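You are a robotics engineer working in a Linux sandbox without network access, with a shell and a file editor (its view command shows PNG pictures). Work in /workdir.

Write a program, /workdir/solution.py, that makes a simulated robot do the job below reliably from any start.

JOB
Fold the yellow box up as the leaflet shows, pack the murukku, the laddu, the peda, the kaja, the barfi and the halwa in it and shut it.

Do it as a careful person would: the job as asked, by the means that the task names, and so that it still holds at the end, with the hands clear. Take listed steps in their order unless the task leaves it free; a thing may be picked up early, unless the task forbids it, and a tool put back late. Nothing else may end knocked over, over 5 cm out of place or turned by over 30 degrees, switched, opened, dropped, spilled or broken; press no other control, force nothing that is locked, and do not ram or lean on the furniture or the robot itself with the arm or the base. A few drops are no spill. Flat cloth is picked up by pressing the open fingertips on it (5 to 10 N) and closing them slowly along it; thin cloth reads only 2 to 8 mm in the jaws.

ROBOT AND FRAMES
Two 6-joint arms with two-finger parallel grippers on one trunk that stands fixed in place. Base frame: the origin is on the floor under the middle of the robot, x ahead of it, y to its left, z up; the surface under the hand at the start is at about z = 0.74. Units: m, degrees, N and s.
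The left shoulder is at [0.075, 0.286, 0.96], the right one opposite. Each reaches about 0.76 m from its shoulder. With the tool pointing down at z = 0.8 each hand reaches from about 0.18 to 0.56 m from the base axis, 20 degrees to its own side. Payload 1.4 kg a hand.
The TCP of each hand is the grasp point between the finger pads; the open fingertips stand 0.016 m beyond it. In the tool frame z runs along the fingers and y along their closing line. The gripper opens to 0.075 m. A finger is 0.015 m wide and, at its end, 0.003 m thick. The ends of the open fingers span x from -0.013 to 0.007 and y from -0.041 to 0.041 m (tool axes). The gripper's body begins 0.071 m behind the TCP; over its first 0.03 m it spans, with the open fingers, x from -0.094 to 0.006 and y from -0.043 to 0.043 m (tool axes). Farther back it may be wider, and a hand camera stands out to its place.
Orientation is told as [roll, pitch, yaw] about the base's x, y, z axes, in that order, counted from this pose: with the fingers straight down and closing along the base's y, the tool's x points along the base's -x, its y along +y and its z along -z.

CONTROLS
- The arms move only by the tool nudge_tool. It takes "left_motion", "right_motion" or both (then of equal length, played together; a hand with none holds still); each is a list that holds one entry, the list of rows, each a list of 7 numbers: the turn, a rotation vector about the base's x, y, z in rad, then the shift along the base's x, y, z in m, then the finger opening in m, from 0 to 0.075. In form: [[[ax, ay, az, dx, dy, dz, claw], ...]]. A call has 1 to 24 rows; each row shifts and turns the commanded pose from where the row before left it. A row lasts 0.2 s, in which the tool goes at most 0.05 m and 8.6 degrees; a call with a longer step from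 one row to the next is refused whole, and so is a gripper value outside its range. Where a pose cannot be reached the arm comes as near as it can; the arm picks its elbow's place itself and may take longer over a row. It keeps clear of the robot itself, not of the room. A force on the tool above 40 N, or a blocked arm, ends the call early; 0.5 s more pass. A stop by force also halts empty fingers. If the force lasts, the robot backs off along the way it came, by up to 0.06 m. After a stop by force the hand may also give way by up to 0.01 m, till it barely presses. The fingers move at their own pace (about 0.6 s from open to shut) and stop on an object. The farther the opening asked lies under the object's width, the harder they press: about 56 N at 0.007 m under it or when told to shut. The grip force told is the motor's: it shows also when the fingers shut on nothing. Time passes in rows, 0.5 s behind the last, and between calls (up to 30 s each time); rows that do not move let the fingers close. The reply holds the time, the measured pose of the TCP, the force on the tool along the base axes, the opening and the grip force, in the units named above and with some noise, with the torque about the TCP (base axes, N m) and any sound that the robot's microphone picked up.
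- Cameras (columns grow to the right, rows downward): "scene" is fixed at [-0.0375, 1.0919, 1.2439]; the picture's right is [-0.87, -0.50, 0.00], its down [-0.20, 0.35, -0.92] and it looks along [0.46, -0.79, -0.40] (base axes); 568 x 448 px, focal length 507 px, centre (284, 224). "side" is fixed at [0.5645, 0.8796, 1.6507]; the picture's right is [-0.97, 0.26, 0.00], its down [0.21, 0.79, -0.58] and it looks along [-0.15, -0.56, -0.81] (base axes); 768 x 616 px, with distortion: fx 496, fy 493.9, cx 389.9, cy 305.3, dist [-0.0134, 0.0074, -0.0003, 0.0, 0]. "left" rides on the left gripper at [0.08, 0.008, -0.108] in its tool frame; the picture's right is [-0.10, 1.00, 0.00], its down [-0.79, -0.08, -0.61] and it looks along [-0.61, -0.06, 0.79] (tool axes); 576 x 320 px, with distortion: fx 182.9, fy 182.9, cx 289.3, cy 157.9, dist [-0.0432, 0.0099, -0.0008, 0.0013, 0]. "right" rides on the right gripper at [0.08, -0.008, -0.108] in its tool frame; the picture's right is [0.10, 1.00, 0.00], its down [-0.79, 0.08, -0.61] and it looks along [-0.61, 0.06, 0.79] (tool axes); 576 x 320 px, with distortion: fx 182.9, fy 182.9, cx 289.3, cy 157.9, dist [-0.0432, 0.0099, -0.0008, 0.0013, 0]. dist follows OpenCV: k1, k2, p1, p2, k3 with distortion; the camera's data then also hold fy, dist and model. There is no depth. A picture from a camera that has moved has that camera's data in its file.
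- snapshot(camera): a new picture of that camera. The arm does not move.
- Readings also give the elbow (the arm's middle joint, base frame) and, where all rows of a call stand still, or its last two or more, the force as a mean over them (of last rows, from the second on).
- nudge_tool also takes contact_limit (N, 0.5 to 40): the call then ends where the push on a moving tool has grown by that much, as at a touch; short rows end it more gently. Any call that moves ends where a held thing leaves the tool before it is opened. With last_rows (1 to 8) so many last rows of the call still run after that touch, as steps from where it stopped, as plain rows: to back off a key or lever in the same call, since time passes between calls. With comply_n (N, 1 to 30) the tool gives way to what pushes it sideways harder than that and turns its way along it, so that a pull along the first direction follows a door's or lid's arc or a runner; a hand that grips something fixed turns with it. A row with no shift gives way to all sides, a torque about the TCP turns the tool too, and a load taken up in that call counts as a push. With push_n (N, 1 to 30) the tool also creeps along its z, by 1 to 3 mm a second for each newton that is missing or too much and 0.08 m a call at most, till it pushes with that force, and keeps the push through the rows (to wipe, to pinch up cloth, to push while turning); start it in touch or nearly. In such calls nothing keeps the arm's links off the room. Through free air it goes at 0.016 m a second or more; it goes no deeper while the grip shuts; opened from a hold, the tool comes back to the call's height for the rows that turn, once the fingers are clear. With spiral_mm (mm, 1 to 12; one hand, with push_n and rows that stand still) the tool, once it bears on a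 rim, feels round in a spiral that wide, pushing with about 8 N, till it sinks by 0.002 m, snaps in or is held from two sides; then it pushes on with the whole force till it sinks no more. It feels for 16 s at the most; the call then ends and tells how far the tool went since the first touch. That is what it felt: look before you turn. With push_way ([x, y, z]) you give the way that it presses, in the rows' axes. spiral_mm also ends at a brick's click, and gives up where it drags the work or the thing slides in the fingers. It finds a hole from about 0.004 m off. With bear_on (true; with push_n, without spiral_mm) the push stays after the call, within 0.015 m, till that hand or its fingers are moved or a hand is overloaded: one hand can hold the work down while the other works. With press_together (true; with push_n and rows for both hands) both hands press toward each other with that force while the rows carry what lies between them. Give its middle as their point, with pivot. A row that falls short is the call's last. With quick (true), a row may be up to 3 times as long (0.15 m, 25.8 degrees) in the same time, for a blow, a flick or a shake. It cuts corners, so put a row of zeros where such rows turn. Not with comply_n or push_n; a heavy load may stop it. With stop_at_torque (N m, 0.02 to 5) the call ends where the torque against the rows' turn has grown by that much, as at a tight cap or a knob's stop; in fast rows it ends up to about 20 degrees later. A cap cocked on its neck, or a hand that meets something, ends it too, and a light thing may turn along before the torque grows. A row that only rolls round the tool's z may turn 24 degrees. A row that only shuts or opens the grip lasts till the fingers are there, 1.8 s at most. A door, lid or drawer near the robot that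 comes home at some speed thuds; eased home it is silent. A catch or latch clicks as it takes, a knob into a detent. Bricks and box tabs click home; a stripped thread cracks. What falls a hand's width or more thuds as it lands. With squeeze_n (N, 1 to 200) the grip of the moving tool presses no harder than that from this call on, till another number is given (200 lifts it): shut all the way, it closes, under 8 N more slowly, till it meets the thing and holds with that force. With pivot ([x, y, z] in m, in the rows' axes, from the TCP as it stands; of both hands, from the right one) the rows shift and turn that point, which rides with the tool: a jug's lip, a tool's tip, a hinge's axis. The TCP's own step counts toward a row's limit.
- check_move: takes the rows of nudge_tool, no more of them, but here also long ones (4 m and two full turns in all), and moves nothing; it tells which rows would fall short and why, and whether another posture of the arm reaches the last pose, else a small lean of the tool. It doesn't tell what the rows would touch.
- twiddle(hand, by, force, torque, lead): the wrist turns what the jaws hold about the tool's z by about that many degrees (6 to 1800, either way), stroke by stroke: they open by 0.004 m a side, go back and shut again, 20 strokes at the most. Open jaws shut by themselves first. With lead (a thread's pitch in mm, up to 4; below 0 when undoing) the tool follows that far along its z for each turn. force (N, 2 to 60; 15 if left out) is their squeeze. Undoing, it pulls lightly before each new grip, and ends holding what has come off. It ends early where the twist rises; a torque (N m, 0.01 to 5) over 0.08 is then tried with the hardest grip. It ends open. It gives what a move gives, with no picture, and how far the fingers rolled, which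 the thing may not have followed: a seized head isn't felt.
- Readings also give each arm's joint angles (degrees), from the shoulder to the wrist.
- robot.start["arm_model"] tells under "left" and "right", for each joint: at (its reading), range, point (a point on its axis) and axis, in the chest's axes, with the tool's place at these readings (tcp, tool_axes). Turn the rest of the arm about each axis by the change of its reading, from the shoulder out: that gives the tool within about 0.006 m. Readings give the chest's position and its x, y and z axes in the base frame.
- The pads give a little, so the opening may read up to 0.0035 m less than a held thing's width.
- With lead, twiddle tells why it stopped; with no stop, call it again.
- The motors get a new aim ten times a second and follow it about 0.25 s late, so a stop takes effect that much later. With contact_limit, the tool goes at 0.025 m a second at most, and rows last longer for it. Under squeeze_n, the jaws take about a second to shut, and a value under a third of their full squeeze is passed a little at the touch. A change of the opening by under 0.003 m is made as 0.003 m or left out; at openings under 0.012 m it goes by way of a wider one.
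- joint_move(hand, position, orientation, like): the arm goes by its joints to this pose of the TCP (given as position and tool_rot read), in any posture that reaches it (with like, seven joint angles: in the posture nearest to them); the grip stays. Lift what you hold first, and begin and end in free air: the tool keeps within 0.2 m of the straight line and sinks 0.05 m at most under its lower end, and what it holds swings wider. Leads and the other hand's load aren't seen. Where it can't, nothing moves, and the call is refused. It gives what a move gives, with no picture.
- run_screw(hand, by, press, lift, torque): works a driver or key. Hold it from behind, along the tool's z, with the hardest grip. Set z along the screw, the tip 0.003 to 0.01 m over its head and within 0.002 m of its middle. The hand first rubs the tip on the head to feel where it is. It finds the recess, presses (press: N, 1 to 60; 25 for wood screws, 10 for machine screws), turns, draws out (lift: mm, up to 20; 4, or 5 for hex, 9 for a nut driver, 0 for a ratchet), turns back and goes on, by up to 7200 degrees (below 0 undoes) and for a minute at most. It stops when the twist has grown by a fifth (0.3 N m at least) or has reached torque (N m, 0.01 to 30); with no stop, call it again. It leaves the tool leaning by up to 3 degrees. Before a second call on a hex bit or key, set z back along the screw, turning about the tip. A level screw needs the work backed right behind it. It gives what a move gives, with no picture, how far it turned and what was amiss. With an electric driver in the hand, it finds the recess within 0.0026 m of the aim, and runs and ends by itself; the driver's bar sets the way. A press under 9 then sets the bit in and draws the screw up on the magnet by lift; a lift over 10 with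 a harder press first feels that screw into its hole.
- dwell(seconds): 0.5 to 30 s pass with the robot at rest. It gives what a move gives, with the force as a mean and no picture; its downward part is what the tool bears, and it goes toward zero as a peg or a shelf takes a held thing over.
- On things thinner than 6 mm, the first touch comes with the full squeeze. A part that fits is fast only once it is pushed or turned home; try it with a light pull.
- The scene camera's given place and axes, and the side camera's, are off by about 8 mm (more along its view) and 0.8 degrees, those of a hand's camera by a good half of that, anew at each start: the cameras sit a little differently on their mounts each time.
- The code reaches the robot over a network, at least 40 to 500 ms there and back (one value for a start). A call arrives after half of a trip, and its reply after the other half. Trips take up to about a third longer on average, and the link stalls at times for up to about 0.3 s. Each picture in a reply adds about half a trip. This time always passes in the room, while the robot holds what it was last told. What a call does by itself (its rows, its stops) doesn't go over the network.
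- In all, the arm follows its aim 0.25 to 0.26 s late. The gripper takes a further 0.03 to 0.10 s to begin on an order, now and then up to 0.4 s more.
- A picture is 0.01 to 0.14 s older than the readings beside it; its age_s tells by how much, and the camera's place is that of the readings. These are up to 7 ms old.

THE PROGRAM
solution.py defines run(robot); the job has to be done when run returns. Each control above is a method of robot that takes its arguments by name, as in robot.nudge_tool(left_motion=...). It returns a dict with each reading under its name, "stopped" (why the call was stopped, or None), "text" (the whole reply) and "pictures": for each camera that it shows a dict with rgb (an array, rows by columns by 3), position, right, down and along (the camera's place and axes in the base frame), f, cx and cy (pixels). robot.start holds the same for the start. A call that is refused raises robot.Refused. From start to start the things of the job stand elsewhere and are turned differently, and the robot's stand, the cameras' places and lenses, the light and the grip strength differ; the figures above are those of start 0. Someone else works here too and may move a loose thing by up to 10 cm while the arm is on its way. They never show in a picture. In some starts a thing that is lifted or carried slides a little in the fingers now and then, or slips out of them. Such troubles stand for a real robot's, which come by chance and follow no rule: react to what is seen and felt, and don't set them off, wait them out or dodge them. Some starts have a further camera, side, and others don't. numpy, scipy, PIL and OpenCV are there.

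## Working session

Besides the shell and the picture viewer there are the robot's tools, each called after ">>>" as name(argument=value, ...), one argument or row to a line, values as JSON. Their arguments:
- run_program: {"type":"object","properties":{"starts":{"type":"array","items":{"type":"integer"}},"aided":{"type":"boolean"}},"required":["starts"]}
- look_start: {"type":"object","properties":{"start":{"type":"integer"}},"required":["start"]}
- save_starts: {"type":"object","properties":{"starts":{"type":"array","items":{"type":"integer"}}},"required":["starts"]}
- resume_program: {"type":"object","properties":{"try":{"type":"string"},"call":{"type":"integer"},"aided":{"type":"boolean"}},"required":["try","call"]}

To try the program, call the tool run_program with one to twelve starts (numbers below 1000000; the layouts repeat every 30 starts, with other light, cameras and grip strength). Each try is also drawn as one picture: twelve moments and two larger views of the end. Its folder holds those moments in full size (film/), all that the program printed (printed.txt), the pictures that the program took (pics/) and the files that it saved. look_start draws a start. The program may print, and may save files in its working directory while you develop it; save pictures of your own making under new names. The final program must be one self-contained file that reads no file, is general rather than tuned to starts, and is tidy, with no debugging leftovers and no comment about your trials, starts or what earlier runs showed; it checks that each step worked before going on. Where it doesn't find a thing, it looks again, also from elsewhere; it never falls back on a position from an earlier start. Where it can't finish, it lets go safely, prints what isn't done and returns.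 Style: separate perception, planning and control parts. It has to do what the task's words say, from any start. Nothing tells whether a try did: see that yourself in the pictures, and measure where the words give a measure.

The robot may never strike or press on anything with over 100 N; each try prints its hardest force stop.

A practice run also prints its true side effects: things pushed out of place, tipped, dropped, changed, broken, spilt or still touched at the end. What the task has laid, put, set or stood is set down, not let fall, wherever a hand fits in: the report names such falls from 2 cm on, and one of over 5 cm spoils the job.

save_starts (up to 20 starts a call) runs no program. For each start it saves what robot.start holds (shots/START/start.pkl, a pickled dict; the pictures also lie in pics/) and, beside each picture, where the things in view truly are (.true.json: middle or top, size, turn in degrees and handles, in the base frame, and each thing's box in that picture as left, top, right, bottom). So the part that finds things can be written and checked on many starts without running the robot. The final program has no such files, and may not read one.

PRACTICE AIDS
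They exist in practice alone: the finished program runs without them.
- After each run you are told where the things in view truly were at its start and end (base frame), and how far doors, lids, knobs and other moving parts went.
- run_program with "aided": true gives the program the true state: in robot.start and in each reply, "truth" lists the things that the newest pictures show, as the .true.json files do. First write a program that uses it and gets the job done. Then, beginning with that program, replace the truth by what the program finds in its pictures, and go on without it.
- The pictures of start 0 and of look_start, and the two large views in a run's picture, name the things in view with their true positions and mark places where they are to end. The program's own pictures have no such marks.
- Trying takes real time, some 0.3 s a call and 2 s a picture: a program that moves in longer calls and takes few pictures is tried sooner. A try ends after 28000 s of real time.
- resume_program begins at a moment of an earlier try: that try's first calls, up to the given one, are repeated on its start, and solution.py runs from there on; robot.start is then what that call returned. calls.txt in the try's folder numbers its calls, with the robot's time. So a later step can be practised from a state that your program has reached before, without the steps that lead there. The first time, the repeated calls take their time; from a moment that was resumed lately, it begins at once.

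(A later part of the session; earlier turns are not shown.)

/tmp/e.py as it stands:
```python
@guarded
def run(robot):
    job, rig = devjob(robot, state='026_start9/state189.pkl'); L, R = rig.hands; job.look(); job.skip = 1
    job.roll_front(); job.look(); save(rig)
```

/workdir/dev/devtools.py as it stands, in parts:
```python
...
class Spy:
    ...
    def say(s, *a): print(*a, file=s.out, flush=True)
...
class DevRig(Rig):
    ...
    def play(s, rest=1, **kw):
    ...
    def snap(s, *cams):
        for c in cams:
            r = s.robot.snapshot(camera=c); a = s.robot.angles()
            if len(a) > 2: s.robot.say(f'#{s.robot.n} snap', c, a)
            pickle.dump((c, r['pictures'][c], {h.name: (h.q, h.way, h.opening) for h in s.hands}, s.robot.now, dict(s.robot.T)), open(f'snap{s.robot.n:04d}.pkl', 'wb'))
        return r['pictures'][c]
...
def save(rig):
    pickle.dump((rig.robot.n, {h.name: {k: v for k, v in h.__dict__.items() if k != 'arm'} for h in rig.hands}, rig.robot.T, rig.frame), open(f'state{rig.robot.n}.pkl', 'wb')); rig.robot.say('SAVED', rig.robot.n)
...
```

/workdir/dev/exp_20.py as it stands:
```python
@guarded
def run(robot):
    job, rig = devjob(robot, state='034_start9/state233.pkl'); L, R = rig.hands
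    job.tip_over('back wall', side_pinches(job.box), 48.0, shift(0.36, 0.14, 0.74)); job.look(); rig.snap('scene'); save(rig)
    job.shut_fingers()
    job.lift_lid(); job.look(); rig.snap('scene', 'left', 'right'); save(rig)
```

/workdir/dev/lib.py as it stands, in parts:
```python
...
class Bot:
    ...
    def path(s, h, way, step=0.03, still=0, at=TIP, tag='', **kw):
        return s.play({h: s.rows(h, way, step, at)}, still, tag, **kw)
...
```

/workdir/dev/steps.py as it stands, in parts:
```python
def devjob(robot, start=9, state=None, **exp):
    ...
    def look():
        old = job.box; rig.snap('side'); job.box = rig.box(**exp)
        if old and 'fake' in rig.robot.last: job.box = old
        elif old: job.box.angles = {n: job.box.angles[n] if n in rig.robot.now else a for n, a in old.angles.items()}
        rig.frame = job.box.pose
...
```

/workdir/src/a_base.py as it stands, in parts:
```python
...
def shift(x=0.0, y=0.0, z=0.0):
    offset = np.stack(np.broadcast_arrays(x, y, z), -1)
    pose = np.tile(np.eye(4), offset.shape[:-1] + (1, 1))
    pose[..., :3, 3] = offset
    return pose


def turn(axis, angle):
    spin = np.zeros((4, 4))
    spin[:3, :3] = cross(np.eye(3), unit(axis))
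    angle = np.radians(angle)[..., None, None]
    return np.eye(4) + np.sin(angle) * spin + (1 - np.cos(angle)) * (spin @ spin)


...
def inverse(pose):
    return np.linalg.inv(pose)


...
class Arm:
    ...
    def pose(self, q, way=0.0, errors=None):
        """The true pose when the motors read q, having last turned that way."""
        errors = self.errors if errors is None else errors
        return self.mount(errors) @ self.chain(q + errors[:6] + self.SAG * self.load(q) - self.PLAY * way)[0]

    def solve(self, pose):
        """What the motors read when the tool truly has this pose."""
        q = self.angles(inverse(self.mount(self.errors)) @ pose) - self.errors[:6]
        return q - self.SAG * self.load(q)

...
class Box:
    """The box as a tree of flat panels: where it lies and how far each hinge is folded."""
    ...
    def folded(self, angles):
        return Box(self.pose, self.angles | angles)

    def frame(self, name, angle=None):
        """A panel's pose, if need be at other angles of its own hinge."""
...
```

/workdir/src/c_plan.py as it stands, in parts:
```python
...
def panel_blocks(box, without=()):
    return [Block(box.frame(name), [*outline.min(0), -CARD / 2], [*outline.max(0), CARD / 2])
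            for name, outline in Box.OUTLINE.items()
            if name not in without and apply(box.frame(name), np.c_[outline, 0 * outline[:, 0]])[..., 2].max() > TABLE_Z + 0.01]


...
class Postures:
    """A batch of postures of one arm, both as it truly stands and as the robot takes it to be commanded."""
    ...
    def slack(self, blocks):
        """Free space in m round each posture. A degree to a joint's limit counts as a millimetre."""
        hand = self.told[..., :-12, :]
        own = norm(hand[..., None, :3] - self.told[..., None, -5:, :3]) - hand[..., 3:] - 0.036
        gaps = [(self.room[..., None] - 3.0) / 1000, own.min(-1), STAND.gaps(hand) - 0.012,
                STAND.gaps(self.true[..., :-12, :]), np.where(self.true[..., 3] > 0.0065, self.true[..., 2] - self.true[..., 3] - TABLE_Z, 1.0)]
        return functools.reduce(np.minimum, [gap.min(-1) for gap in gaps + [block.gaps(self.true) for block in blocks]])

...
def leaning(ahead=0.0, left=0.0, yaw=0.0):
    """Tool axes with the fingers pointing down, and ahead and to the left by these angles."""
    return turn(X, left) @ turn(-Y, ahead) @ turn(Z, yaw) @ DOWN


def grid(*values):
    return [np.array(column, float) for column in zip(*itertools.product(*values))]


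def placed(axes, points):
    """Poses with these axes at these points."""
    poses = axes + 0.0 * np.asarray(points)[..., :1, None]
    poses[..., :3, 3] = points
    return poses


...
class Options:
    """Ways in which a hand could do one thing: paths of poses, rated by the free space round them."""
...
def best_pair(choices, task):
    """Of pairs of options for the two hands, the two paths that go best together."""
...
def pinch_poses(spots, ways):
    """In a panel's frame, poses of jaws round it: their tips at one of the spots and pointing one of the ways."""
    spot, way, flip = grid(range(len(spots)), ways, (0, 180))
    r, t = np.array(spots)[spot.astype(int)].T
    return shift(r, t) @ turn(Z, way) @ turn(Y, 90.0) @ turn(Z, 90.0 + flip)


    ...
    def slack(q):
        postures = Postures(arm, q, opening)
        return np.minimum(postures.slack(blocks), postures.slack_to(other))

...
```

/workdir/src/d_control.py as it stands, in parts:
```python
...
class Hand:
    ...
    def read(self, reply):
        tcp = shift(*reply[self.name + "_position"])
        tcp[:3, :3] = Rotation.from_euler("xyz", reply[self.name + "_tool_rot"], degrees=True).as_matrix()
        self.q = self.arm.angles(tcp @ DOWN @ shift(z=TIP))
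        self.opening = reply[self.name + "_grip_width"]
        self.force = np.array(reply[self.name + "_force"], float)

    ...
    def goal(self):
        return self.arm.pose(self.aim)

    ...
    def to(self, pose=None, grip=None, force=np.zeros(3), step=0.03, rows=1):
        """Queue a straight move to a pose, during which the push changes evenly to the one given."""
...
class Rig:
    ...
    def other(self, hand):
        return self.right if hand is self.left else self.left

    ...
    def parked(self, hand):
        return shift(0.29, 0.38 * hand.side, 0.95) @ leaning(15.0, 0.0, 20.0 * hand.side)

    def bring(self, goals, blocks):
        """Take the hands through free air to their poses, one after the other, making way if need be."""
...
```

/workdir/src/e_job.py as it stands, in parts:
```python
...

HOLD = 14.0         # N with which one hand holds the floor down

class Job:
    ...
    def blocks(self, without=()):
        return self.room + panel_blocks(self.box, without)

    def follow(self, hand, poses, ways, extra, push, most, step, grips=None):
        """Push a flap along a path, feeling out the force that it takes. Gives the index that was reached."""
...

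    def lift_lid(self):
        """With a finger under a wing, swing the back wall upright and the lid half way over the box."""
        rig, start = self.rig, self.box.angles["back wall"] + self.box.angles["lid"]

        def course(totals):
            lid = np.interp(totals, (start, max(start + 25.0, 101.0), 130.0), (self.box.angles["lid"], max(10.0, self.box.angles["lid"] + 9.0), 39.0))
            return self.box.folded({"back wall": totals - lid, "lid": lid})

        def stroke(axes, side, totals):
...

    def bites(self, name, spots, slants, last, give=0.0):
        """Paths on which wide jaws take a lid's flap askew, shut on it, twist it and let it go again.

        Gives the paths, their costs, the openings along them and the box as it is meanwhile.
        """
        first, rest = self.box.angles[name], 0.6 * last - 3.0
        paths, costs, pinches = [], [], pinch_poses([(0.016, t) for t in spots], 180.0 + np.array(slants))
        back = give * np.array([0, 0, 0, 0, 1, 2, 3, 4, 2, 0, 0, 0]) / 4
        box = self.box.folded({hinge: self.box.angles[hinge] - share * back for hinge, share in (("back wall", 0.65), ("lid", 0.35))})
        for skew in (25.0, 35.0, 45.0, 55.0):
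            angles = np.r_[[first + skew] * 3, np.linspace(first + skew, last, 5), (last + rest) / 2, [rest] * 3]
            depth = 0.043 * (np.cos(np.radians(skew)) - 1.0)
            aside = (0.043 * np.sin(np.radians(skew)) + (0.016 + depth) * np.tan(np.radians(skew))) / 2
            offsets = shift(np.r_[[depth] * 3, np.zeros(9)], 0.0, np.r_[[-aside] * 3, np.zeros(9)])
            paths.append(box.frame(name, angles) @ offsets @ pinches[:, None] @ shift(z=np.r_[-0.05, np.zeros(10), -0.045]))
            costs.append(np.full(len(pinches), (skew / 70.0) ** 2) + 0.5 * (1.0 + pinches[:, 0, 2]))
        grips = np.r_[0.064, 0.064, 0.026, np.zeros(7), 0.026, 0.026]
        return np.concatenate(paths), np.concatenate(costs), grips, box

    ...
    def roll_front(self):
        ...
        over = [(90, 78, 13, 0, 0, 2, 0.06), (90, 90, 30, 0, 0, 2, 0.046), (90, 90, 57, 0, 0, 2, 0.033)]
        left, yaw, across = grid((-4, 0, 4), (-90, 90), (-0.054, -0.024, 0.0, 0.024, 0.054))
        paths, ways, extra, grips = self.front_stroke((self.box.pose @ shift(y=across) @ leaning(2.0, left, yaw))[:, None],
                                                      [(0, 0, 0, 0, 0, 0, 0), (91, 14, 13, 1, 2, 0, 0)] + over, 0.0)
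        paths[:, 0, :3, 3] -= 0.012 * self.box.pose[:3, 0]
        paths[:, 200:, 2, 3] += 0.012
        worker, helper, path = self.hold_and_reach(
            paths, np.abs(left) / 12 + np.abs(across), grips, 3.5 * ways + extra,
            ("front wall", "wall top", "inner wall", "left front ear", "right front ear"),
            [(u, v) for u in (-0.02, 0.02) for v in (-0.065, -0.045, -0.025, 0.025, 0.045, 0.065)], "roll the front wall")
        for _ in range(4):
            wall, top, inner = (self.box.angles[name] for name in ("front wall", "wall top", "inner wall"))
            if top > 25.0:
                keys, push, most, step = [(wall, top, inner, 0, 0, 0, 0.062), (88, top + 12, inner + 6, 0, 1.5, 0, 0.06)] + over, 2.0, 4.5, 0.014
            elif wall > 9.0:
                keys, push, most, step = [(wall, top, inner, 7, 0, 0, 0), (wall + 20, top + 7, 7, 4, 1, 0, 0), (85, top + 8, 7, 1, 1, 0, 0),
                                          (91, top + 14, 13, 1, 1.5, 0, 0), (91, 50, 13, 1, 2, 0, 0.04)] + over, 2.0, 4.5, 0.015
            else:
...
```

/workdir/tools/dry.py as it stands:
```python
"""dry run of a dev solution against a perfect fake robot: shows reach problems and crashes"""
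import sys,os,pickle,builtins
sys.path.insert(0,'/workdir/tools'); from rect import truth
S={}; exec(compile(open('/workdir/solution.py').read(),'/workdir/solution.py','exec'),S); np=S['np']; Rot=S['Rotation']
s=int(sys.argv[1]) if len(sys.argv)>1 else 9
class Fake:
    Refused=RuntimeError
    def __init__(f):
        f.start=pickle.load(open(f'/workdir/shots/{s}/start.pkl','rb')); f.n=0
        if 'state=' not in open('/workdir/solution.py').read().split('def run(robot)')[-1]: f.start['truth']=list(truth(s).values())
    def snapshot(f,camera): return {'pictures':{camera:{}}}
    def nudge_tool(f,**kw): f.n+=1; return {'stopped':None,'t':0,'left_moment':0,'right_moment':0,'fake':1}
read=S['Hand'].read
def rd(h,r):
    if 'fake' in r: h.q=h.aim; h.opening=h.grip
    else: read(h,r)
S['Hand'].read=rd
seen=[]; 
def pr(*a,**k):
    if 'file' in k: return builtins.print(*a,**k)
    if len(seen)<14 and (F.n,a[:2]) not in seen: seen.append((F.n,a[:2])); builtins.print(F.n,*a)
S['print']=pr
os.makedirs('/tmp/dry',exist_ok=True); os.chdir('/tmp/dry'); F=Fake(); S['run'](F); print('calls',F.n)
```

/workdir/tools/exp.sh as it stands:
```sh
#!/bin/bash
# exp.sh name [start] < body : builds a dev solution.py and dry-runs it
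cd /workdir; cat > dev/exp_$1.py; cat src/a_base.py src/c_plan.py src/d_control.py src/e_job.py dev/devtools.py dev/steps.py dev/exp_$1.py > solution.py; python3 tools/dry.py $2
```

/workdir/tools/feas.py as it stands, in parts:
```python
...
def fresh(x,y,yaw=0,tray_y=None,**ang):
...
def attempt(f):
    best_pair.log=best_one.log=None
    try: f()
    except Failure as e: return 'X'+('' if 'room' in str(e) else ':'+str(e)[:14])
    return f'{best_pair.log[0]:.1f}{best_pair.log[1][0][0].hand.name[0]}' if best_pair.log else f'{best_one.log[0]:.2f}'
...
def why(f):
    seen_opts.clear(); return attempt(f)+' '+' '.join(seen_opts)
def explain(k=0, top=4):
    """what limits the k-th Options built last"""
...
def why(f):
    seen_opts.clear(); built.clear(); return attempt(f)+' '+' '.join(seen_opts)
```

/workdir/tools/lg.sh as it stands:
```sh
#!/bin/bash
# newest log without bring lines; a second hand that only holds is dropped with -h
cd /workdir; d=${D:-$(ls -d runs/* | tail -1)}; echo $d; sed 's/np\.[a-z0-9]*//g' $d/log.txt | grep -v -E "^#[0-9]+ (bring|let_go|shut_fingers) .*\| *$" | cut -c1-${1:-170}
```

View /workdir/runs/035_start9/film.png

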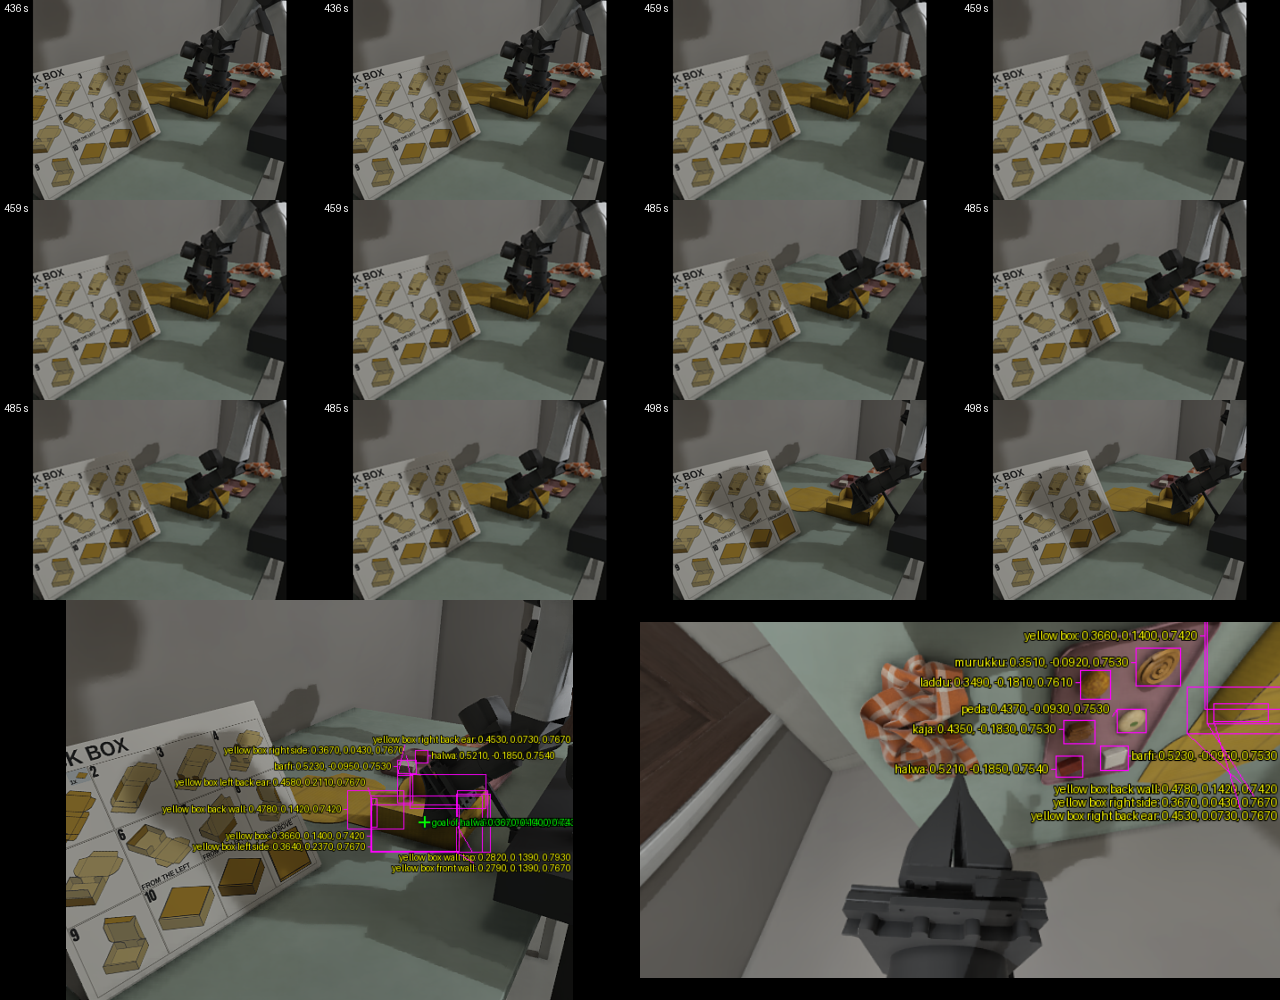

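```bash
cd /workdir
python3 - <<'E'
import re
s=open('src/e_job.py').read()
a=s.index("    def lift_lid(self):"); b=s.index("    def bites(self")
new='''    def front_pinches(self):
        """Poses of jaws round the finished front wall."""
        return self.box.frame("front wall", 90.0) @ shift(z=0.0034) @ pinch_poses(
            [(0.016, t) for t in (-0.06, -0.03, 0.03, 0.06)], 180.0 + np.arange(-50, 51, 10))

    def lift_lid(self, target):
        """Tilt the box by its front wall, put a finger under a wing and swing the lid half way over the box."""
        rig, box, choices = self.rig, Box(target, self.box.angles), []

        def course(totals):
            lid = np.interp(totals, (30.0, 101.0, 130.0), (7.0, 10.0, 39.0))
            return box.folded({"back wall": totals - lid, "lid": lid})

        def stroke(axes, side, totals):
            lid = course(totals).frame("lid")
            edge = lid[:, :3, 3] + 0.095 * lid[:, :3, 0] + 0.135 * side * lid[:, :3, 1]
            return placed(axes, edge - 0.008 * lid[:, :3, 2] + 0.033 * axes[..., :3, 2]), lid[:, :3, 2]

        heel = target @ shift(-0.088)
        moves = np.array([self.box.pose, target, heel @ turn(-Y, 17.0) @ shift(0.088)]) @ inverse(self.box.pose)
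        pinches = self.front_pinches()
        ahead, left, yaw = grid((0, 8, 16, 24, 32), (45, 55, 65, 75), (-20, 0, 20))
        totals = np.r_[22.0, np.linspace(22.0, 130.0, 9)]
        for hand in rig.hands:
            axes = (target @ leaning(0.0, -hand.side * left) @ turn(-Y, ahead) @ turn(Z, yaw))[:, None]
            paths, ways = stroke(axes, hand.side, totals)
            paths[:, 0] = paths[:, 0] @ shift(z=-0.06)
            choices.append((Options(hand, paths, (ahead + 75 - left) / 70, self.room + panel_blocks(course(np.maximum(totals, 31.0)), (hand.name + " wing",)), 0.0, 2.0 * ways),
                            Options(rig.other(hand), moves @ pinches[:, None], 0.5 * (1.0 + pinches[:, 2, 2]),
                                    self.room + panel_blocks(course(130.0), FRONT), 0.04)))
        (worker, path), (helper, (pinch, flat, tilted)) = best_pair(choices, "lift the lid")
        rig.robot.say('PLAN lid', worker.name, round(best_pair.log[0], 2), [(o.numbers[k], round(o.scores[k], 2)) for o, k in best_pair.log[1]], (inverse(target) @ flat)[:3].T.round(2).tolist())  # DEV
        worker.to(grip=0.0, rows=3)
        helper.to(grip=0.04, rows=3)
        rig.play()
        rig.bring({helper: pinch @ shift(z=-0.06), worker: rig.parked(worker)}, self.blocks())
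        helper.to(pinch, step=0.012).to(rows=1).to(grip=0.0, rows=6).to(flat, step=0.015).to(tilted, rows=5)
        rig.play(squeeze_n=40.0)
        self.box = Box(moves[2] @ self.box.pose, box.angles)
        rig.bring({worker: path[0]}, self.blocks())
        rig.snap('side', 'right')  # DEV
        worker.to(path[1], step=0.012)
        rig.play()
        helper.to(heel @ turn(Y, 3.0) @ inverse(heel) @ flat, force=-3.0 * Z, rows=6)
        rig.play()
        poses, ways = stroke(path[1], worker.side, np.arange(22.0, 130.5))
        reached = self.follow(worker, poses, ways, 0.0 * ways, 1.5, 3.0, 0.04)
        rig.snap('side', 'scene')  # DEV
        for k in range(reached, 40, -8):
            worker.to(poses[k])
        worker.to(worker.goal() @ shift(z=-0.06), step=0.015)
        rig.play()
        helper.to(flat, rows=3).to(grip=0.04, rows=3).to(flat @ shift(z=-0.06), step=0.015)
        rig.play()
        self.box = box.folded({"back wall": 53.0, "lid": 23.0})

'''
s=s[:a]+new+s[b:]
s=s.replace('HOLD = 14.0 ','FRONT = ("front wall", "wall top", "inner wall", "left front ear", "right front ear")\nHOLD = 14.0 ')
s=s.replace('''            ("front wall", "wall top", "inner wall", "left front ear", "right front ear"),
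''','''            FRONT,
''')
open('src/e_job.py','w').write(s)
E
tools/exp.sh 20 <<'E'
@guarded
def run(robot):
    job, rig = devjob(robot, state='034_start9/state233.pkl'); L, R = rig.hands
    job.lift_lid(shift(0.37, 0.14, 0.74)); job.look(); rig.snap('scene', 'left', 'right'); save(rig)
E
cut -c1-250 /tmp/dry/log.txt | grep -E "PLAN|SAVED"
```

```text
0 FAIL the hands have no room to lift the lid
calls 0
```

```bash
cd /workdir && cat > /tmp/f.py <<'E'
exec(open('/workdir/tools/feas.py').read())
for x in (.33,.36,.39):
  for y in (.03,.14,.24):
    job,rig=fresh(.44,y); print(x,y,why(lambda: job.lift_lid(shift(x,y,.74))))
    if y==.14 and x==.36: explain(2); explain(3)
E
python3 /tmp/f.py
```

```text
0.33 0.03 X l48/0 r27/0 r60/22 l33/0
0.33 0.14 X l33/0 r24/0 r60/24 l55/0
0.33 0.24 X l18/0 r24/0 r60/14 l68/0
0.36 0.03 X l48/0 r27/0 r60/28 l34/0
0.36 0.14 X l36/0 r24/0 r60/25 l57/0
   right 49 ['b1[230, 145, 40]@1:20', 'b7[164, 184, 3]@9:22', 'b0[280, 200, 14]@1:42']
   right 37 ['b7[164, 184, 3]@9:19', 'b1[230, 145, 40]@1:25', 'base@1:32']
   right 38 ['b1[230, 145, 40]@1:17', 'b7[164, 184, 3]@9:20', 'base@1:34']
   right 26 ['base@1:16', 'room@1:16', 'b7[164, 184, 3]@9:18']
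   left 82 ['b11[43, 151, 3]@0:-7', 'b4[164, 184, 3]@0:-7', 'b5[43, 175, 3]@0:-4']
   left 5 ['b4[164, 184, 3]@0:-8', 'b8[43, 151, 3]@0:-6', 'b5[43, 175, 3]@0:-4']
   left 25 ['b4[164, 184, 3]@0:-10', 'b6[52, 170, 3]@1:-8', 'b5[43, 175, 3]@0:-4']
   left 3 ['b8[43, 151, 3]@0:-10', 'b4[164, 184, 3]@0:-8', 'b6[52, 170, 3]@1:-5']
0.36 0.24 X l21/0 r24/0 r60/10 l71/0
0.39 0.03 X l49/0 r27/0 r60/25 l36/0
0.39 0.14 X l36/0 r24/0 r60/21 l60/0
0.39 0.24 X l21/0 r24/0 r60/5 l71/0
```

```bash
cd /workdir && python3 - <<'E'
s=open('src/e_job.py').read()
s=s.replace('''self.room + panel_blocks(course(130.0), FRONT), 0.04)))''','''self.room + panel_blocks(Box(moves @ self.box.pose, course(np.array([0.0, 130.0, 0.0])).angles), FRONT), 0.04)))''')
open('src/e_job.py','w').write(s)
E
tools/exp.sh 20 < <(cat dev/exp_20.py); cat dev/exp_20.py | wc -l
```

```text
0 FAIL the hands have no room to lift the lid
calls 0
4
```

```bash
cd /workdir && cat dev/exp_20.py; cat > tools/re.sh <<'E'
#!/bin/bash
# re.sh name [start]: rebuild from an existing experiment
cd /workdir; cp dev/exp_$1.py /tmp/e.py; tools/exp.sh $1 $2 < /tmp/e.py
E
chmod +x tools/re.sh; python3 /tmp/f.py
```

```text
@guarded
def run(robot):
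    job, rig = devjob(robot, state='034_start9/state233.pkl'); L, R = rig.hands
    job.lift_lid(shift(0.37, 0.14, 0.74)); job.look(); rig.snap('scene', 'left', 'right'); save(rig)
0.33 0.03 X l48/0 r27/2 r60/22 l33/6
0.33 0.14 X l33/0 r24/0 r60/24 l55/4
0.33 0.24 X l18/0 r24/0 r60/14 l68/2
0.36 0.03 X l48/0 r27/3 r60/28 l34/5
0.36 0.14 X l36/0 r24/0 r60/25 l57/3
   right 49 ['b1[230, 145, 40]@1:20', 'b7[164, 184, 3]@9:22', 'b0[280, 200, 14]@1:42']
   right 37 ['b7[164, 184, 3]@9:19', 'b1[230, 145, 40]@1:25', 'base@1:32']
   right 38 ['b1[230, 145, 40]@1:17', 'b7[164, 184, 3]@9:20', 'base@1:34']
   right 26 ['base@1:16', 'room@1:16', 'b7[164, 184, 3]@9:18']
   left 76 ['b12[43, 151, 3]@1:5', 'b6[43, 175, 3]@1:8', 'b10[52, 170, 3]@2:9']
   left 78 ['b10[52, 170, 3]@2:5', 'b3[170, 190, 3]@2:16', 'b12[43, 151, 3]@1:22']
   left 58 ['b10[52, 170, 3]@2:4', 'b3[170, 190, 3]@2:16', 'b12[43, 151, 3]@1:20']
   left 60 ['b10[52, 170, 3]@2:-1', 'base@0:12', 'room@0:12']
0.36 0.24 X l21/0 r24/0 r60/10 l71/2
0.39 0.03 1.5r l49/0 r27/3 r60/25 l36/4
0.39 0.14 X l36/0 r24/0 r60/21 l60/3
0.39 0.24 X l21/0 r24/0 r60/5 l71/2
```

```bash
cd /workdir && python3 - <<'E'
s=open('src/e_job.py').read()
s=s.replace("def lift_lid(self, target):","def lift_lid(self, target, last=118.0):").replace("np.linspace(22.0, 130.0, 9)","np.linspace(22.0, last, 9)").replace("np.array([0.0, 130.0, 0.0])","np.array([0.0, last, 0.0])").replace("np.arange(22.0, 130.5)","np.arange(22.0, last + 0.5)")
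s=s.replace("for t in (-0.06, -0.03, 0.03, 0.06)], 180.0 + np.arange(-50, 51, 10))","for t in (-0.06, -0.04, -0.02, 0.02, 0.04, 0.06)], 180.0 + np.arange(-50, 51, 10))")
open('src/e_job.py','w').write(s)
E
tools/re.sh 20; cat > /tmp/f.py <<'E'
exec(open('/workdir/tools/feas.py').read())
for x in (.33,.36,.39,.42):
  for y in (.03,.14,.24):
    o=[]
    for last in (108.,118.):
        job,rig=fresh(.44,y); o.append(attempt(lambda: job.lift_lid(shift(x,y,.74),last)))
    for l in (8,23):
        job,rig=fresh(x,y,bw=53,l=l); o.append('w'+attempt(job.crease_wings)); o.append('t'+attempt(job.crease_tuck))
    print(x,y,o)
E
python3 /tmp/f.py
```

```text
calls 16
0.33 0.03 ['2.1r', '2.1r', 'w2.4l', 't2.5r', 'w2.5l', 't2.7r']
0.33 0.14 ['2.1r', '1.5r', 'w2.3l', 't2.5l', 'w2.5l', 't2.7r']
0.33 0.24 ['1.8r', '1.7r', 'w2.1l', 't2.5l', 'w2.3l', 't2.6l']
0.36 0.03 ['2.6r', '2.2r', 'w2.2l', 't2.4l', 'w2.4l', 't2.7r']
0.36 0.14 ['2.7r', '1.9r', 'w2.2l', 't2.5l', 'w2.4l', 't2.6l']
0.36 0.24 ['2.3r', '1.5r', 'w2.0l', 't2.3l', 'w2.3l', 't2.6l']
0.39 0.03 ['2.6r', '2.3r', 'w2.2l', 't2.3l', 'w2.4l', 't2.6r']
0.39 0.14 ['2.5r', '1.9r', 'w2.2l', 't2.4l', 'w2.4l', 't2.7l']
0.39 0.24 ['2.3r', '1.5r', 'w1.7l', 't2.3l', 'w2.4l', 't2.6l']
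0.42 0.03 ['2.5r', '2.1r', 'w2.2l', 't2.1r', 'w2.2l', 't2.6r']
0.42 0.14 ['2.4r', '1.6r', 'w2.2l', 't2.3l', 'w2.2l', 't2.6l']
0.42 0.24 ['X', 'X', 'w1.5l', 't2.2l', 'w2.0l', 't2.5l']
```

```bash
cd /workdir && sed -i 's/def lift_lid(self, target, last=118.0)/def lift_lid(self, target, last=110.0)/; s/self.box = box.folded({"back wall": 53.0, "lid": 23.0})/self.box = box.folded({"back wall": 52.0, "lid": 8.0})/' src/e_job.py && tools/exp.sh 20 <<'E'
@guarded
def run(robot):
    job, rig = devjob(robot, state='034_start9/state233.pkl'); L, R = rig.hands
    job.lift_lid(shift(0.37, 0.14, 0.74)); job.look(); rig.snap('scene', 'left', 'right'); save(rig)
E
cut -c1-250 /tmp/dry/log.txt | grep -E "PLAN|SAVED"
```

```text
calls 15
PLAN lid right 2.63 [(np.int64(31), np.float64(0.63)), (np.int64(54), np.float64(1.0))] [[0.0, 1.0, -0.0], [1.0, -0.0, 0.0], [0.0, -0.0, -1.0], [-0.08, 0.02, 0.02]]
SAVED 256
```

>>> resume_program(
  try="034_start9",
  call=233,
  aided=true,
)

```text
start 9: the program ran to its end; ended at 509 s after 23 calls; force stops 0; side effects: none; picture: runs/036_start9/film.png
truly, at the start (base frame, m): yellow box middle [0.363, 0.128, 0.741], turned -82.0 degrees; murukku middle [0.351, -0.092, 0.753], turned -106.0 degrees; yellow box inside top [0.364, 0.128, 0.743], turned -82.0 degrees; laddu middle [0.349, -0.181, 0.761], turned -99.0 degrees; peda middle [0.437, -0.093, 0.753], turned -92.0 degrees; kaja middle [0.435, -0.183, 0.753], turned -85.0 degrees; barfi middle [0.523, -0.095, 0.753], turned -78.0 degrees; halwa middle [0.521, -0.185, 0.754], turned -71.0 degrees; yellow box right front ear middle [0.267, -0.008, 0.741], turned to -0.0 degrees (shut 90.0, open 0.0); yellow box front wall middle [0.251, 0.113, 0.741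], turned to -0.0 degrees (shut 90.0, open 0.0); yellow box wall top middle [0.223, 0.109, 0.741], turned to -0.0 degrees (shut 90.0, open 0.0); yellow box inner wall middle [0.195, 0.105, 0.741], turned to -0.0 degrees (shut 90.0, open 0.0); yellow box right side middle [0.379, 0.006, 0.741], turned to 0.0 degrees (shut 90.0, open 0.0); pink tray middle [0.436, -0.138, 0.747], turned -91.0 degrees; dishcloth middle [0.356, -0.447, 0.759], its own corners [[0.314, -0.424, 0.741], [0.311, -0.503, 0.747], [0.453, -0.494, 0.742], [0.5, -0.372, 0.741]], 27% lying open; yellow box left front ear middle [0.235, 0.234, 0.741], turned to -0.0 degrees (shut 90.0, open 0.0)
truly, at the end (base frame, m): yellow box middle [0.374, 0.142, 0.742], turned -89.0 degrees; murukku middle [0.351, -0.092, 0.753], turned -106.0 degrees; yellow box inside top [0.375, 0.142, 0.743], turned -89.0 degrees; laddu middle [0.349, -0.181, 0.761], turned -99.0 degrees; peda middle [0.437, -0.093, 0.753], turned -92.0 degrees; kaja middle [0.435, -0.183, 0.753], turned -85.0 degrees; barfi middle [0.523, -0.095, 0.753], turned -78.0 degrees; halwa middle [0.521, -0.185, 0.754], turned -71.0 degrees; yellow box wall top middle [0.29, 0.141, 0.793], turned to 80.5 degrees (shut 90.0, open 0.0); yellow box inner wall middle [0.294, 0.141, 0.769], turned to 98.6 degrees (shut 90.0, open 0.0); yellow box front wall middle [0.287, 0.141, 0.767], turned to 89.5 degrees (shut 90.0, open 0.0); yellow box right lid wing middle [0.564, 0.033, 0.809], turned to 1.5 degrees (shut 90.0, open 0.0); yellow box left side middle [0.372, 0.239, 0.767], turned to 88.9 degrees (shut 90.0, open 0.0); yellow box right side middle [0.375, 0.045, 0.767], turned to 89.0 degrees (shut 90.0, open 0.0); yellow box right back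 ear middle [0.46, 0.075, 0.768], turned to 85.0 degrees (shut 90.0, open 0.0); yellow box left back ear middle [0.466, 0.213, 0.768], turned to 70.3 degrees (shut 90.0, open 0.0)
truly, parts that move: yellow box right front ear turns from 90 (shut) to 0 (open) degrees: -0 at the start, -0 to -0 on the way, -0 at the end; yellow box front wall turns from 90 (shut) to 0 (open) degrees: -0 at the start, -0 to 90.5 on the way, 89.5 at the end; yellow box wall top turns from 90 (shut) to 0 (open) degrees: -0 at the start, -0 to 82.2 on the way, 80.5 at the end; yellow box inner wall turns from 90 (shut) to 0 (open) degrees: -0 at the start, -0 to 100.4 on the way, 98.6 at the end; yellow box right side turns from 90 (shut) to 0 (open) degrees: 0 at the start, 0 to 89 on the way, 89 at the end; yellow box left front ear turns from 90 (shut) to 0 (open) degrees: -0 at the start, -0 to -0 on the way, -0 at the end; yellow box right back ear turns from 90 (shut) to 0 (open) degrees: 85.1 at the start, 85 to 85.1 on the way, 85 at the end; yellow box left side turns from 90 (shut) to 0 (open) degrees: 89.4 at the start, 88.8 to 89.4 on the way, 88.9 at the end
```

```bash
cd /workdir && tools/lg.sh; tools/mont.py last side scene -c 3 -w 500
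```

```text
runs/036_start9
PLAN lid right 2.63 [((31), (0.63)), ((54), (1.0))] [[0.0, 1.0, -0.0], [1.0, -0.0, 0.0], [0.0, -0.0, -1.0], [-0.08, 0.02, 0.02]]
#234 lift_lid l -80,54,81 e 2,1,1 0d F 0,-1,-2 g40 r 20,-48,63 e -0,1,1 1d F -0,1,-2 g0 | 440,130,1 y-3 t0 fw=90 iw=100 lbe=70 ls=89 rbe=85 rs=89 wt=80 
#237 lift_lid l -160,22,18 e -1,2,-0 1d F 1,-1,-1 g9/36N | 366,142,26 y1 t16 bw=-1.9 
#238 bring r 157,-141,54 e -2,1,-5 1d F -3,-1,2 g0 | l=-0.8 
#241 lift_lid r 171,-87,29 e 3,-1,3 1d F -4,-2,1 g0 |  
#242 lift_lid l -154,22,17 e 5,1,1 2d F -3,2,4 g9/36N | 377,142,1 y2 t0 l=11.0 rw=4.8 wt=81 
#243 16/88 t1.5 r 154,-88,66 e 0,-9,-17 3d F 5,0,-4 g0 | 375,142,2 y2 t1 iw=99 l=22.7 rw=8.4 wt=82 
#244 26/88 t3.0 r 139,-89,86 e -3,-9,-17 4d F 5,-0,-5 g0 | 376,142,3 y2 t1 l=41 
#245 38/88 t3.0 r 117,-90,106 e -4,-10,-24 4d F 5,-1,-4 g0 | iw=98 l=60 rw=8.0 
#246 49/88 t3.0 r 93,-92,120 e 0,-7,-13 3d F 5,-1,-2 g0 | 376,142,2 y2 t1 iw=99 l=77 rw=5.2 
#247 63/88 t3.0 r 60,-93,131 e -7,-0,-6 2d F 4,-0,-1 g0 | 374,142,1 y1 t0 l=97 rw=3.5 
#248 82/88 t2.3 r 15,-96,133 e -8,-2,-9 2d F 3,-0,-1 g0 | rw=2.4 
#249 snap side | l=115
#251 lift_lid r 81,-144,143 e -2,2,-2 1d F 2,0,-1 g0 | rw=1.5 
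#252 lift_lid l -155,22,78 e 2,1,-1 0d F 0,-0,-2 g40 | wt=80 
SAVED 256
/workdir/runs/036_start9 5
```

View /workdir/view/a.png

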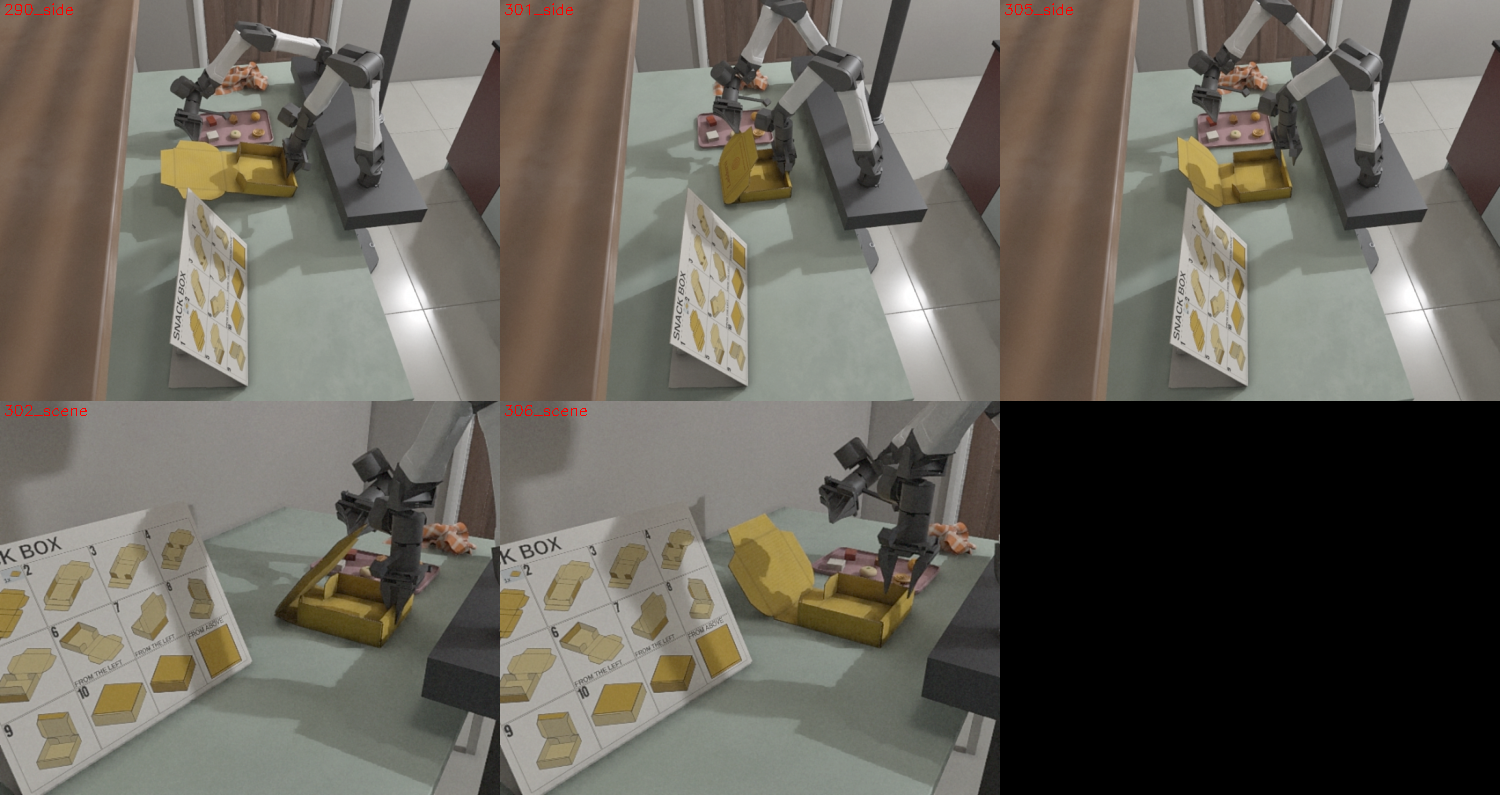

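```bash
cd /workdir
python3 - <<'E'
s=open('src/e_job.py').read()
s=s.replace("0.095 * lid[:, :3, 0] + 0.135 * side","0.04 * lid[:, :3, 0] + 0.127 * side").replace("np.r_[22.0, np.linspace(22.0, last, 9)]","np.r_[33.0, np.linspace(33.0, last, 9)]").replace("np.arange(22.0, last + 0.5)","np.arange(33.0, last + 0.5)")
s=s.replace("panel_blocks(course(np.maximum(totals, 31.0)), (hand.name","panel_blocks(course(totals), (hand.name").replace("turn(-Y, 17.0)","turn(-Y, 16.0)").replace("1.5, 3.0, 0.04)","3.0, 5.5, 0.03)").replace("range(reached, 40, -8)","range(reached, 15, -8)").replace("last=110.0","last=114.0")
open('src/e_job.py','w').write(s)
E
tools/re.sh 20; cut -c1-250 /tmp/dry/log.txt | grep -E "PLAN|SAVED"
```

```text
calls 13
PLAN lid right 2.25 [(np.int64(16), np.float64(0.25)), (np.int64(118), np.float64(0.99))] [[0.0, 0.98, -0.17], [1.0, 0.0, 0.0], [0.0, -0.17, -0.98], [-0.08, -0.06, 0.02]]
SAVED 254
```

>>> resume_program(
  try="034_start9",
  call=233,
  aided=true,
)

```text
start 9: the program ran to its end; ended at 506 s after 20 calls; force stops 0; side effects: none; picture: runs/037_start9/film.png
truly, at the start (base frame, m): yellow box middle [0.363, 0.128, 0.741], turned -82.0 degrees; murukku middle [0.351, -0.092, 0.753], turned -106.0 degrees; yellow box inside top [0.364, 0.128, 0.743], turned -82.0 degrees; laddu middle [0.349, -0.181, 0.761], turned -99.0 degrees; peda middle [0.437, -0.093, 0.753], turned -92.0 degrees; kaja middle [0.435, -0.183, 0.753], turned -85.0 degrees; barfi middle [0.523, -0.095, 0.753], turned -78.0 degrees; halwa middle [0.521, -0.185, 0.754], turned -71.0 degrees; yellow box right front ear middle [0.267, -0.008, 0.741], turned to -0.0 degrees (shut 90.0, open 0.0); yellow box front wall middle [0.251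, 0.113, 0.741], turned to -0.0 degrees (shut 90.0, open 0.0); yellow box wall top middle [0.223, 0.109, 0.741], turned to -0.0 degrees (shut 90.0, open 0.0); yellow box inner wall middle [0.195, 0.105, 0.741], turned to -0.0 degrees (shut 90.0, open 0.0); yellow box right side middle [0.379, 0.006, 0.741], turned to 0.0 degrees (shut 90.0, open 0.0); pink tray middle [0.436, -0.138, 0.747], turned -91.0 degrees; dishcloth middle [0.356, -0.447, 0.759], its own corners [[0.314, -0.424, 0.741], [0.311, -0.503, 0.747], [0.453, -0.494, 0.742], [0.5, -0.372, 0.741]], 27% lying open; yellow box left front ear middle [0.235, 0.234, 0.741], turned to -0.0 degrees (shut 90.0, open 0.0)
truly, at the end (base frame, m): yellow box middle [0.369, 0.141, 0.742], turned -89.0 degrees; murukku middle [0.351, -0.092, 0.753], turned -106.0 degrees; yellow box inside top [0.371, 0.141, 0.743], turned -89.0 degrees; laddu middle [0.349, -0.181, 0.761], turned -99.0 degrees; peda middle [0.437, -0.093, 0.753], turned -92.0 degrees; kaja middle [0.435, -0.183, 0.753], turned -85.0 degrees; barfi middle [0.523, -0.095, 0.753], turned -78.0 degrees; halwa middle [0.521, -0.185, 0.754], turned -71.0 degrees; yellow box wall top middle [0.286, 0.139, 0.793], turned to 80.3 degrees (shut 90.0, open 0.0); yellow box inner wall middle [0.29, 0.139, 0.769], turned to 98.8 degrees (shut 90.0, open 0.0); yellow box front wall middle [0.283, 0.139, 0.767], turned to 89.5 degrees (shut 90.0, open 0.0); yellow box right side middle [0.371, 0.044, 0.767], turned to 89.0 degrees (shut 90.0, open 0.0); yellow box right lid wing middle [0.594, 0.034, 0.742], turned to 0.6 degrees (shut 90.0, open 0.0); yellow box right back ear middle [0.456, 0.074, 0.767], turned to 85.0 degrees (shut 90.0, open 0.0); pink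 tray middle [0.436, -0.138, 0.747], turned -91.0 degrees; yellow box left side middle [0.367, 0.238, 0.767], turned to 89.3 degrees (shut 90.0, open 0.0)
truly, parts that move: yellow box right front ear turns from 90 (shut) to 0 (open) degrees: -0 at the start, -0 to -0 on the way, -0 at the end; yellow box front wall turns from 90 (shut) to 0 (open) degrees: -0 at the start, -0 to 90.5 on the way, 89.5 at the end; yellow box wall top turns from 90 (shut) to 0 (open) degrees: -0 at the start, -0 to 80.8 on the way, 80.3 at the end; yellow box inner wall turns from 90 (shut) to 0 (open) degrees: -0 at the start, -0 to 100.6 on the way, 98.8 at the end; yellow box right side turns from 90 (shut) to 0 (open) degrees: 0 at the start, 0 to 89 on the way, 89 at the end; yellow box left front ear turns from 90 (shut) to 0 (open) degrees: -0 at the start, -0 to -0 on the way, -0 at the end; yellow box right back ear turns from 90 (shut) to 0 (open) degrees: 85.1 at the start, 85 to 85.1 on the way, 85 at the end; yellow box left side turns from 90 (shut) to 0 (open) degrees: 89.4 at the start, 89.3 to 89.4 on the way, 89.3 at the end
```

```bash
cd /workdir && tools/lg.sh; tools/mont.py last side scene -c 3 -w 400 -s 1,3,4
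```

```text
runs/037_start9
PLAN lid right 2.25 [((16), (0.25)), ((118), (0.99))] [[0.0, 0.98, -0.17], [1.0, 0.0, 0.0], [0.0, -0.17, -0.98], [-0.08, -0.06, 0.02]]
#234 lift_lid l -80,54,81 e 2,1,1 0d F 0,-1,-2 g40 r 20,-48,63 e -0,2,1 1d F -0,-1,-1 g0 | 440,130,1 y-3 t0 fw=90 iw=100 lbe=70 ls=89 rbe=85 rs=89 wt=80 
#237 lift_lid l -155,-58,18 e -2,3,-2 1d F 1,-2,-1 g9/36N | 365,139,23 y0 t15 bw=-1.8 iw=101 
#238 bring r 104,-134,54 e -2,0,-5 1d F -3,-1,2 g0 | 365,139,24 y1 t15 l=-0.7 
#241 lift_lid r 109,-85,20 e 3,-1,2 1d F -3,-2,1 g0 | bw=-1.9 
#242 lift_lid l -149,-58,17 e 11,3,-0 3d F -3,3,2 g9/37N | 380,142,4 y3 t2 bw=8.6 iw=100 l=6.5 rw=5.5 wt=81 
#243 20/81 t3.0 r 92,-86,46 e -10,10,17 3d F 2,1,-1 g0 | 374,142,1 y2 t0 bw=0 l=0 rw=0.6 
#244 51/81 t0.8 r 52,-88,71 e -3,-2,-1 1d F 3,1,-1 g0 |  
#245 78/81 t0.4 r 18,-89,74 e -0,-3,-4 1d F 2,2,-0 g0 |  
#248 lift_lid r 91,-134,75 e -3,2,-3 1d F 3,1,-0 g0 |  
#249 lift_lid l -151,-48,77 e -1,-0,1 1d F -0,-1,-0 g40 | 369,141,1 y1 t0 iw=99 wt=80 
SAVED 253
/workdir/runs/037_start9 3
```

View /workdir/view/a.png

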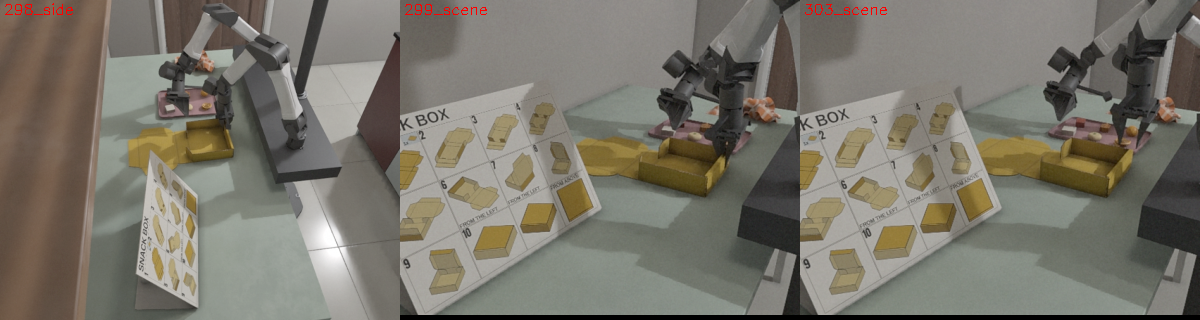

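```bash
cd /workdir && cat > /tmp/f.py <<'E'
exec(open('/workdir/tools/feas.py').read())
np.set_printoptions(precision=0,suppress=True,linewidth=200)
sl=np.arange(-75,76,15)
print('slants',sl)
for x,y in ((.36,.03),(.36,.14),(.36,.24)):
  job,rig=fresh(x,y); B=job.box
  for h in rig.hands:
    for flip in (0,1):
      o=[]
      for a,bw,l in ((20,0,0),(30,0,0),(15,45,0),(0,90,0),(0,90,25),(0,52,10)):
        b=Box(B.pose@shift(-.088)@turn(-Y,a)@shift(.088),B.angles|{'back wall':bw,'lid':l})
        P=b.frame(h.name+' wing')@pinch_poses([(0.018,-h.side*0.085)],180-h.side*sl)[flip::2]
        q=h.arm.solve(P); s=Postures(h.arm,q,0.03).slack(job.room+panel_blocks(b,(h.name+' wing','lid')))
        o.append(''.join('#' if v>0.008 else '+' if v>0 else '.' for v in s))
      print(x,y,h.name[0],flip,' '.join(o))
E
python3 /tmp/f.py
```

```text
slants [-75 -60 -45 -30 -15   0  15  30  45  60  75]
0.36 0.03 l 0 ........... ........... ........... ..........# .........## ...........
0.36 0.03 l 1 ........... ........... ........... ........... .......+#.. ...........
0.36 0.03 r 0 ....+...... ........... ......+.... ......###.. ......###.. ......+....
0.36 0.03 r 1 ........... ........... ......+.... ......+###+ ......+##++ ......++...
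0.36 0.14 l 0 ........... ........... ........... ..........# ..........# ...........
0.36 0.14 l 1 ........... ........... ........... ........... ........#.. ...........
0.36 0.14 r 0 ....##..... ....##..... .....##.... ......###.. ......###.. ......#....
0.36 0.14 r 1 .....+..... ........... ........... ........... ........... ...........
0.36 0.24 l 0 ........... ........... ........... ..........+ .........+# ...........
0.36 0.24 l 1 ........... ........... ........... ........... ........... ...........
0.36 0.24 r 0 ....#...... ...+##..... ....+##.... ......###.. ......###.. ......#....
0.36 0.24 r 1 .....+..... ....+...... ........... ........... ........... ...........
```

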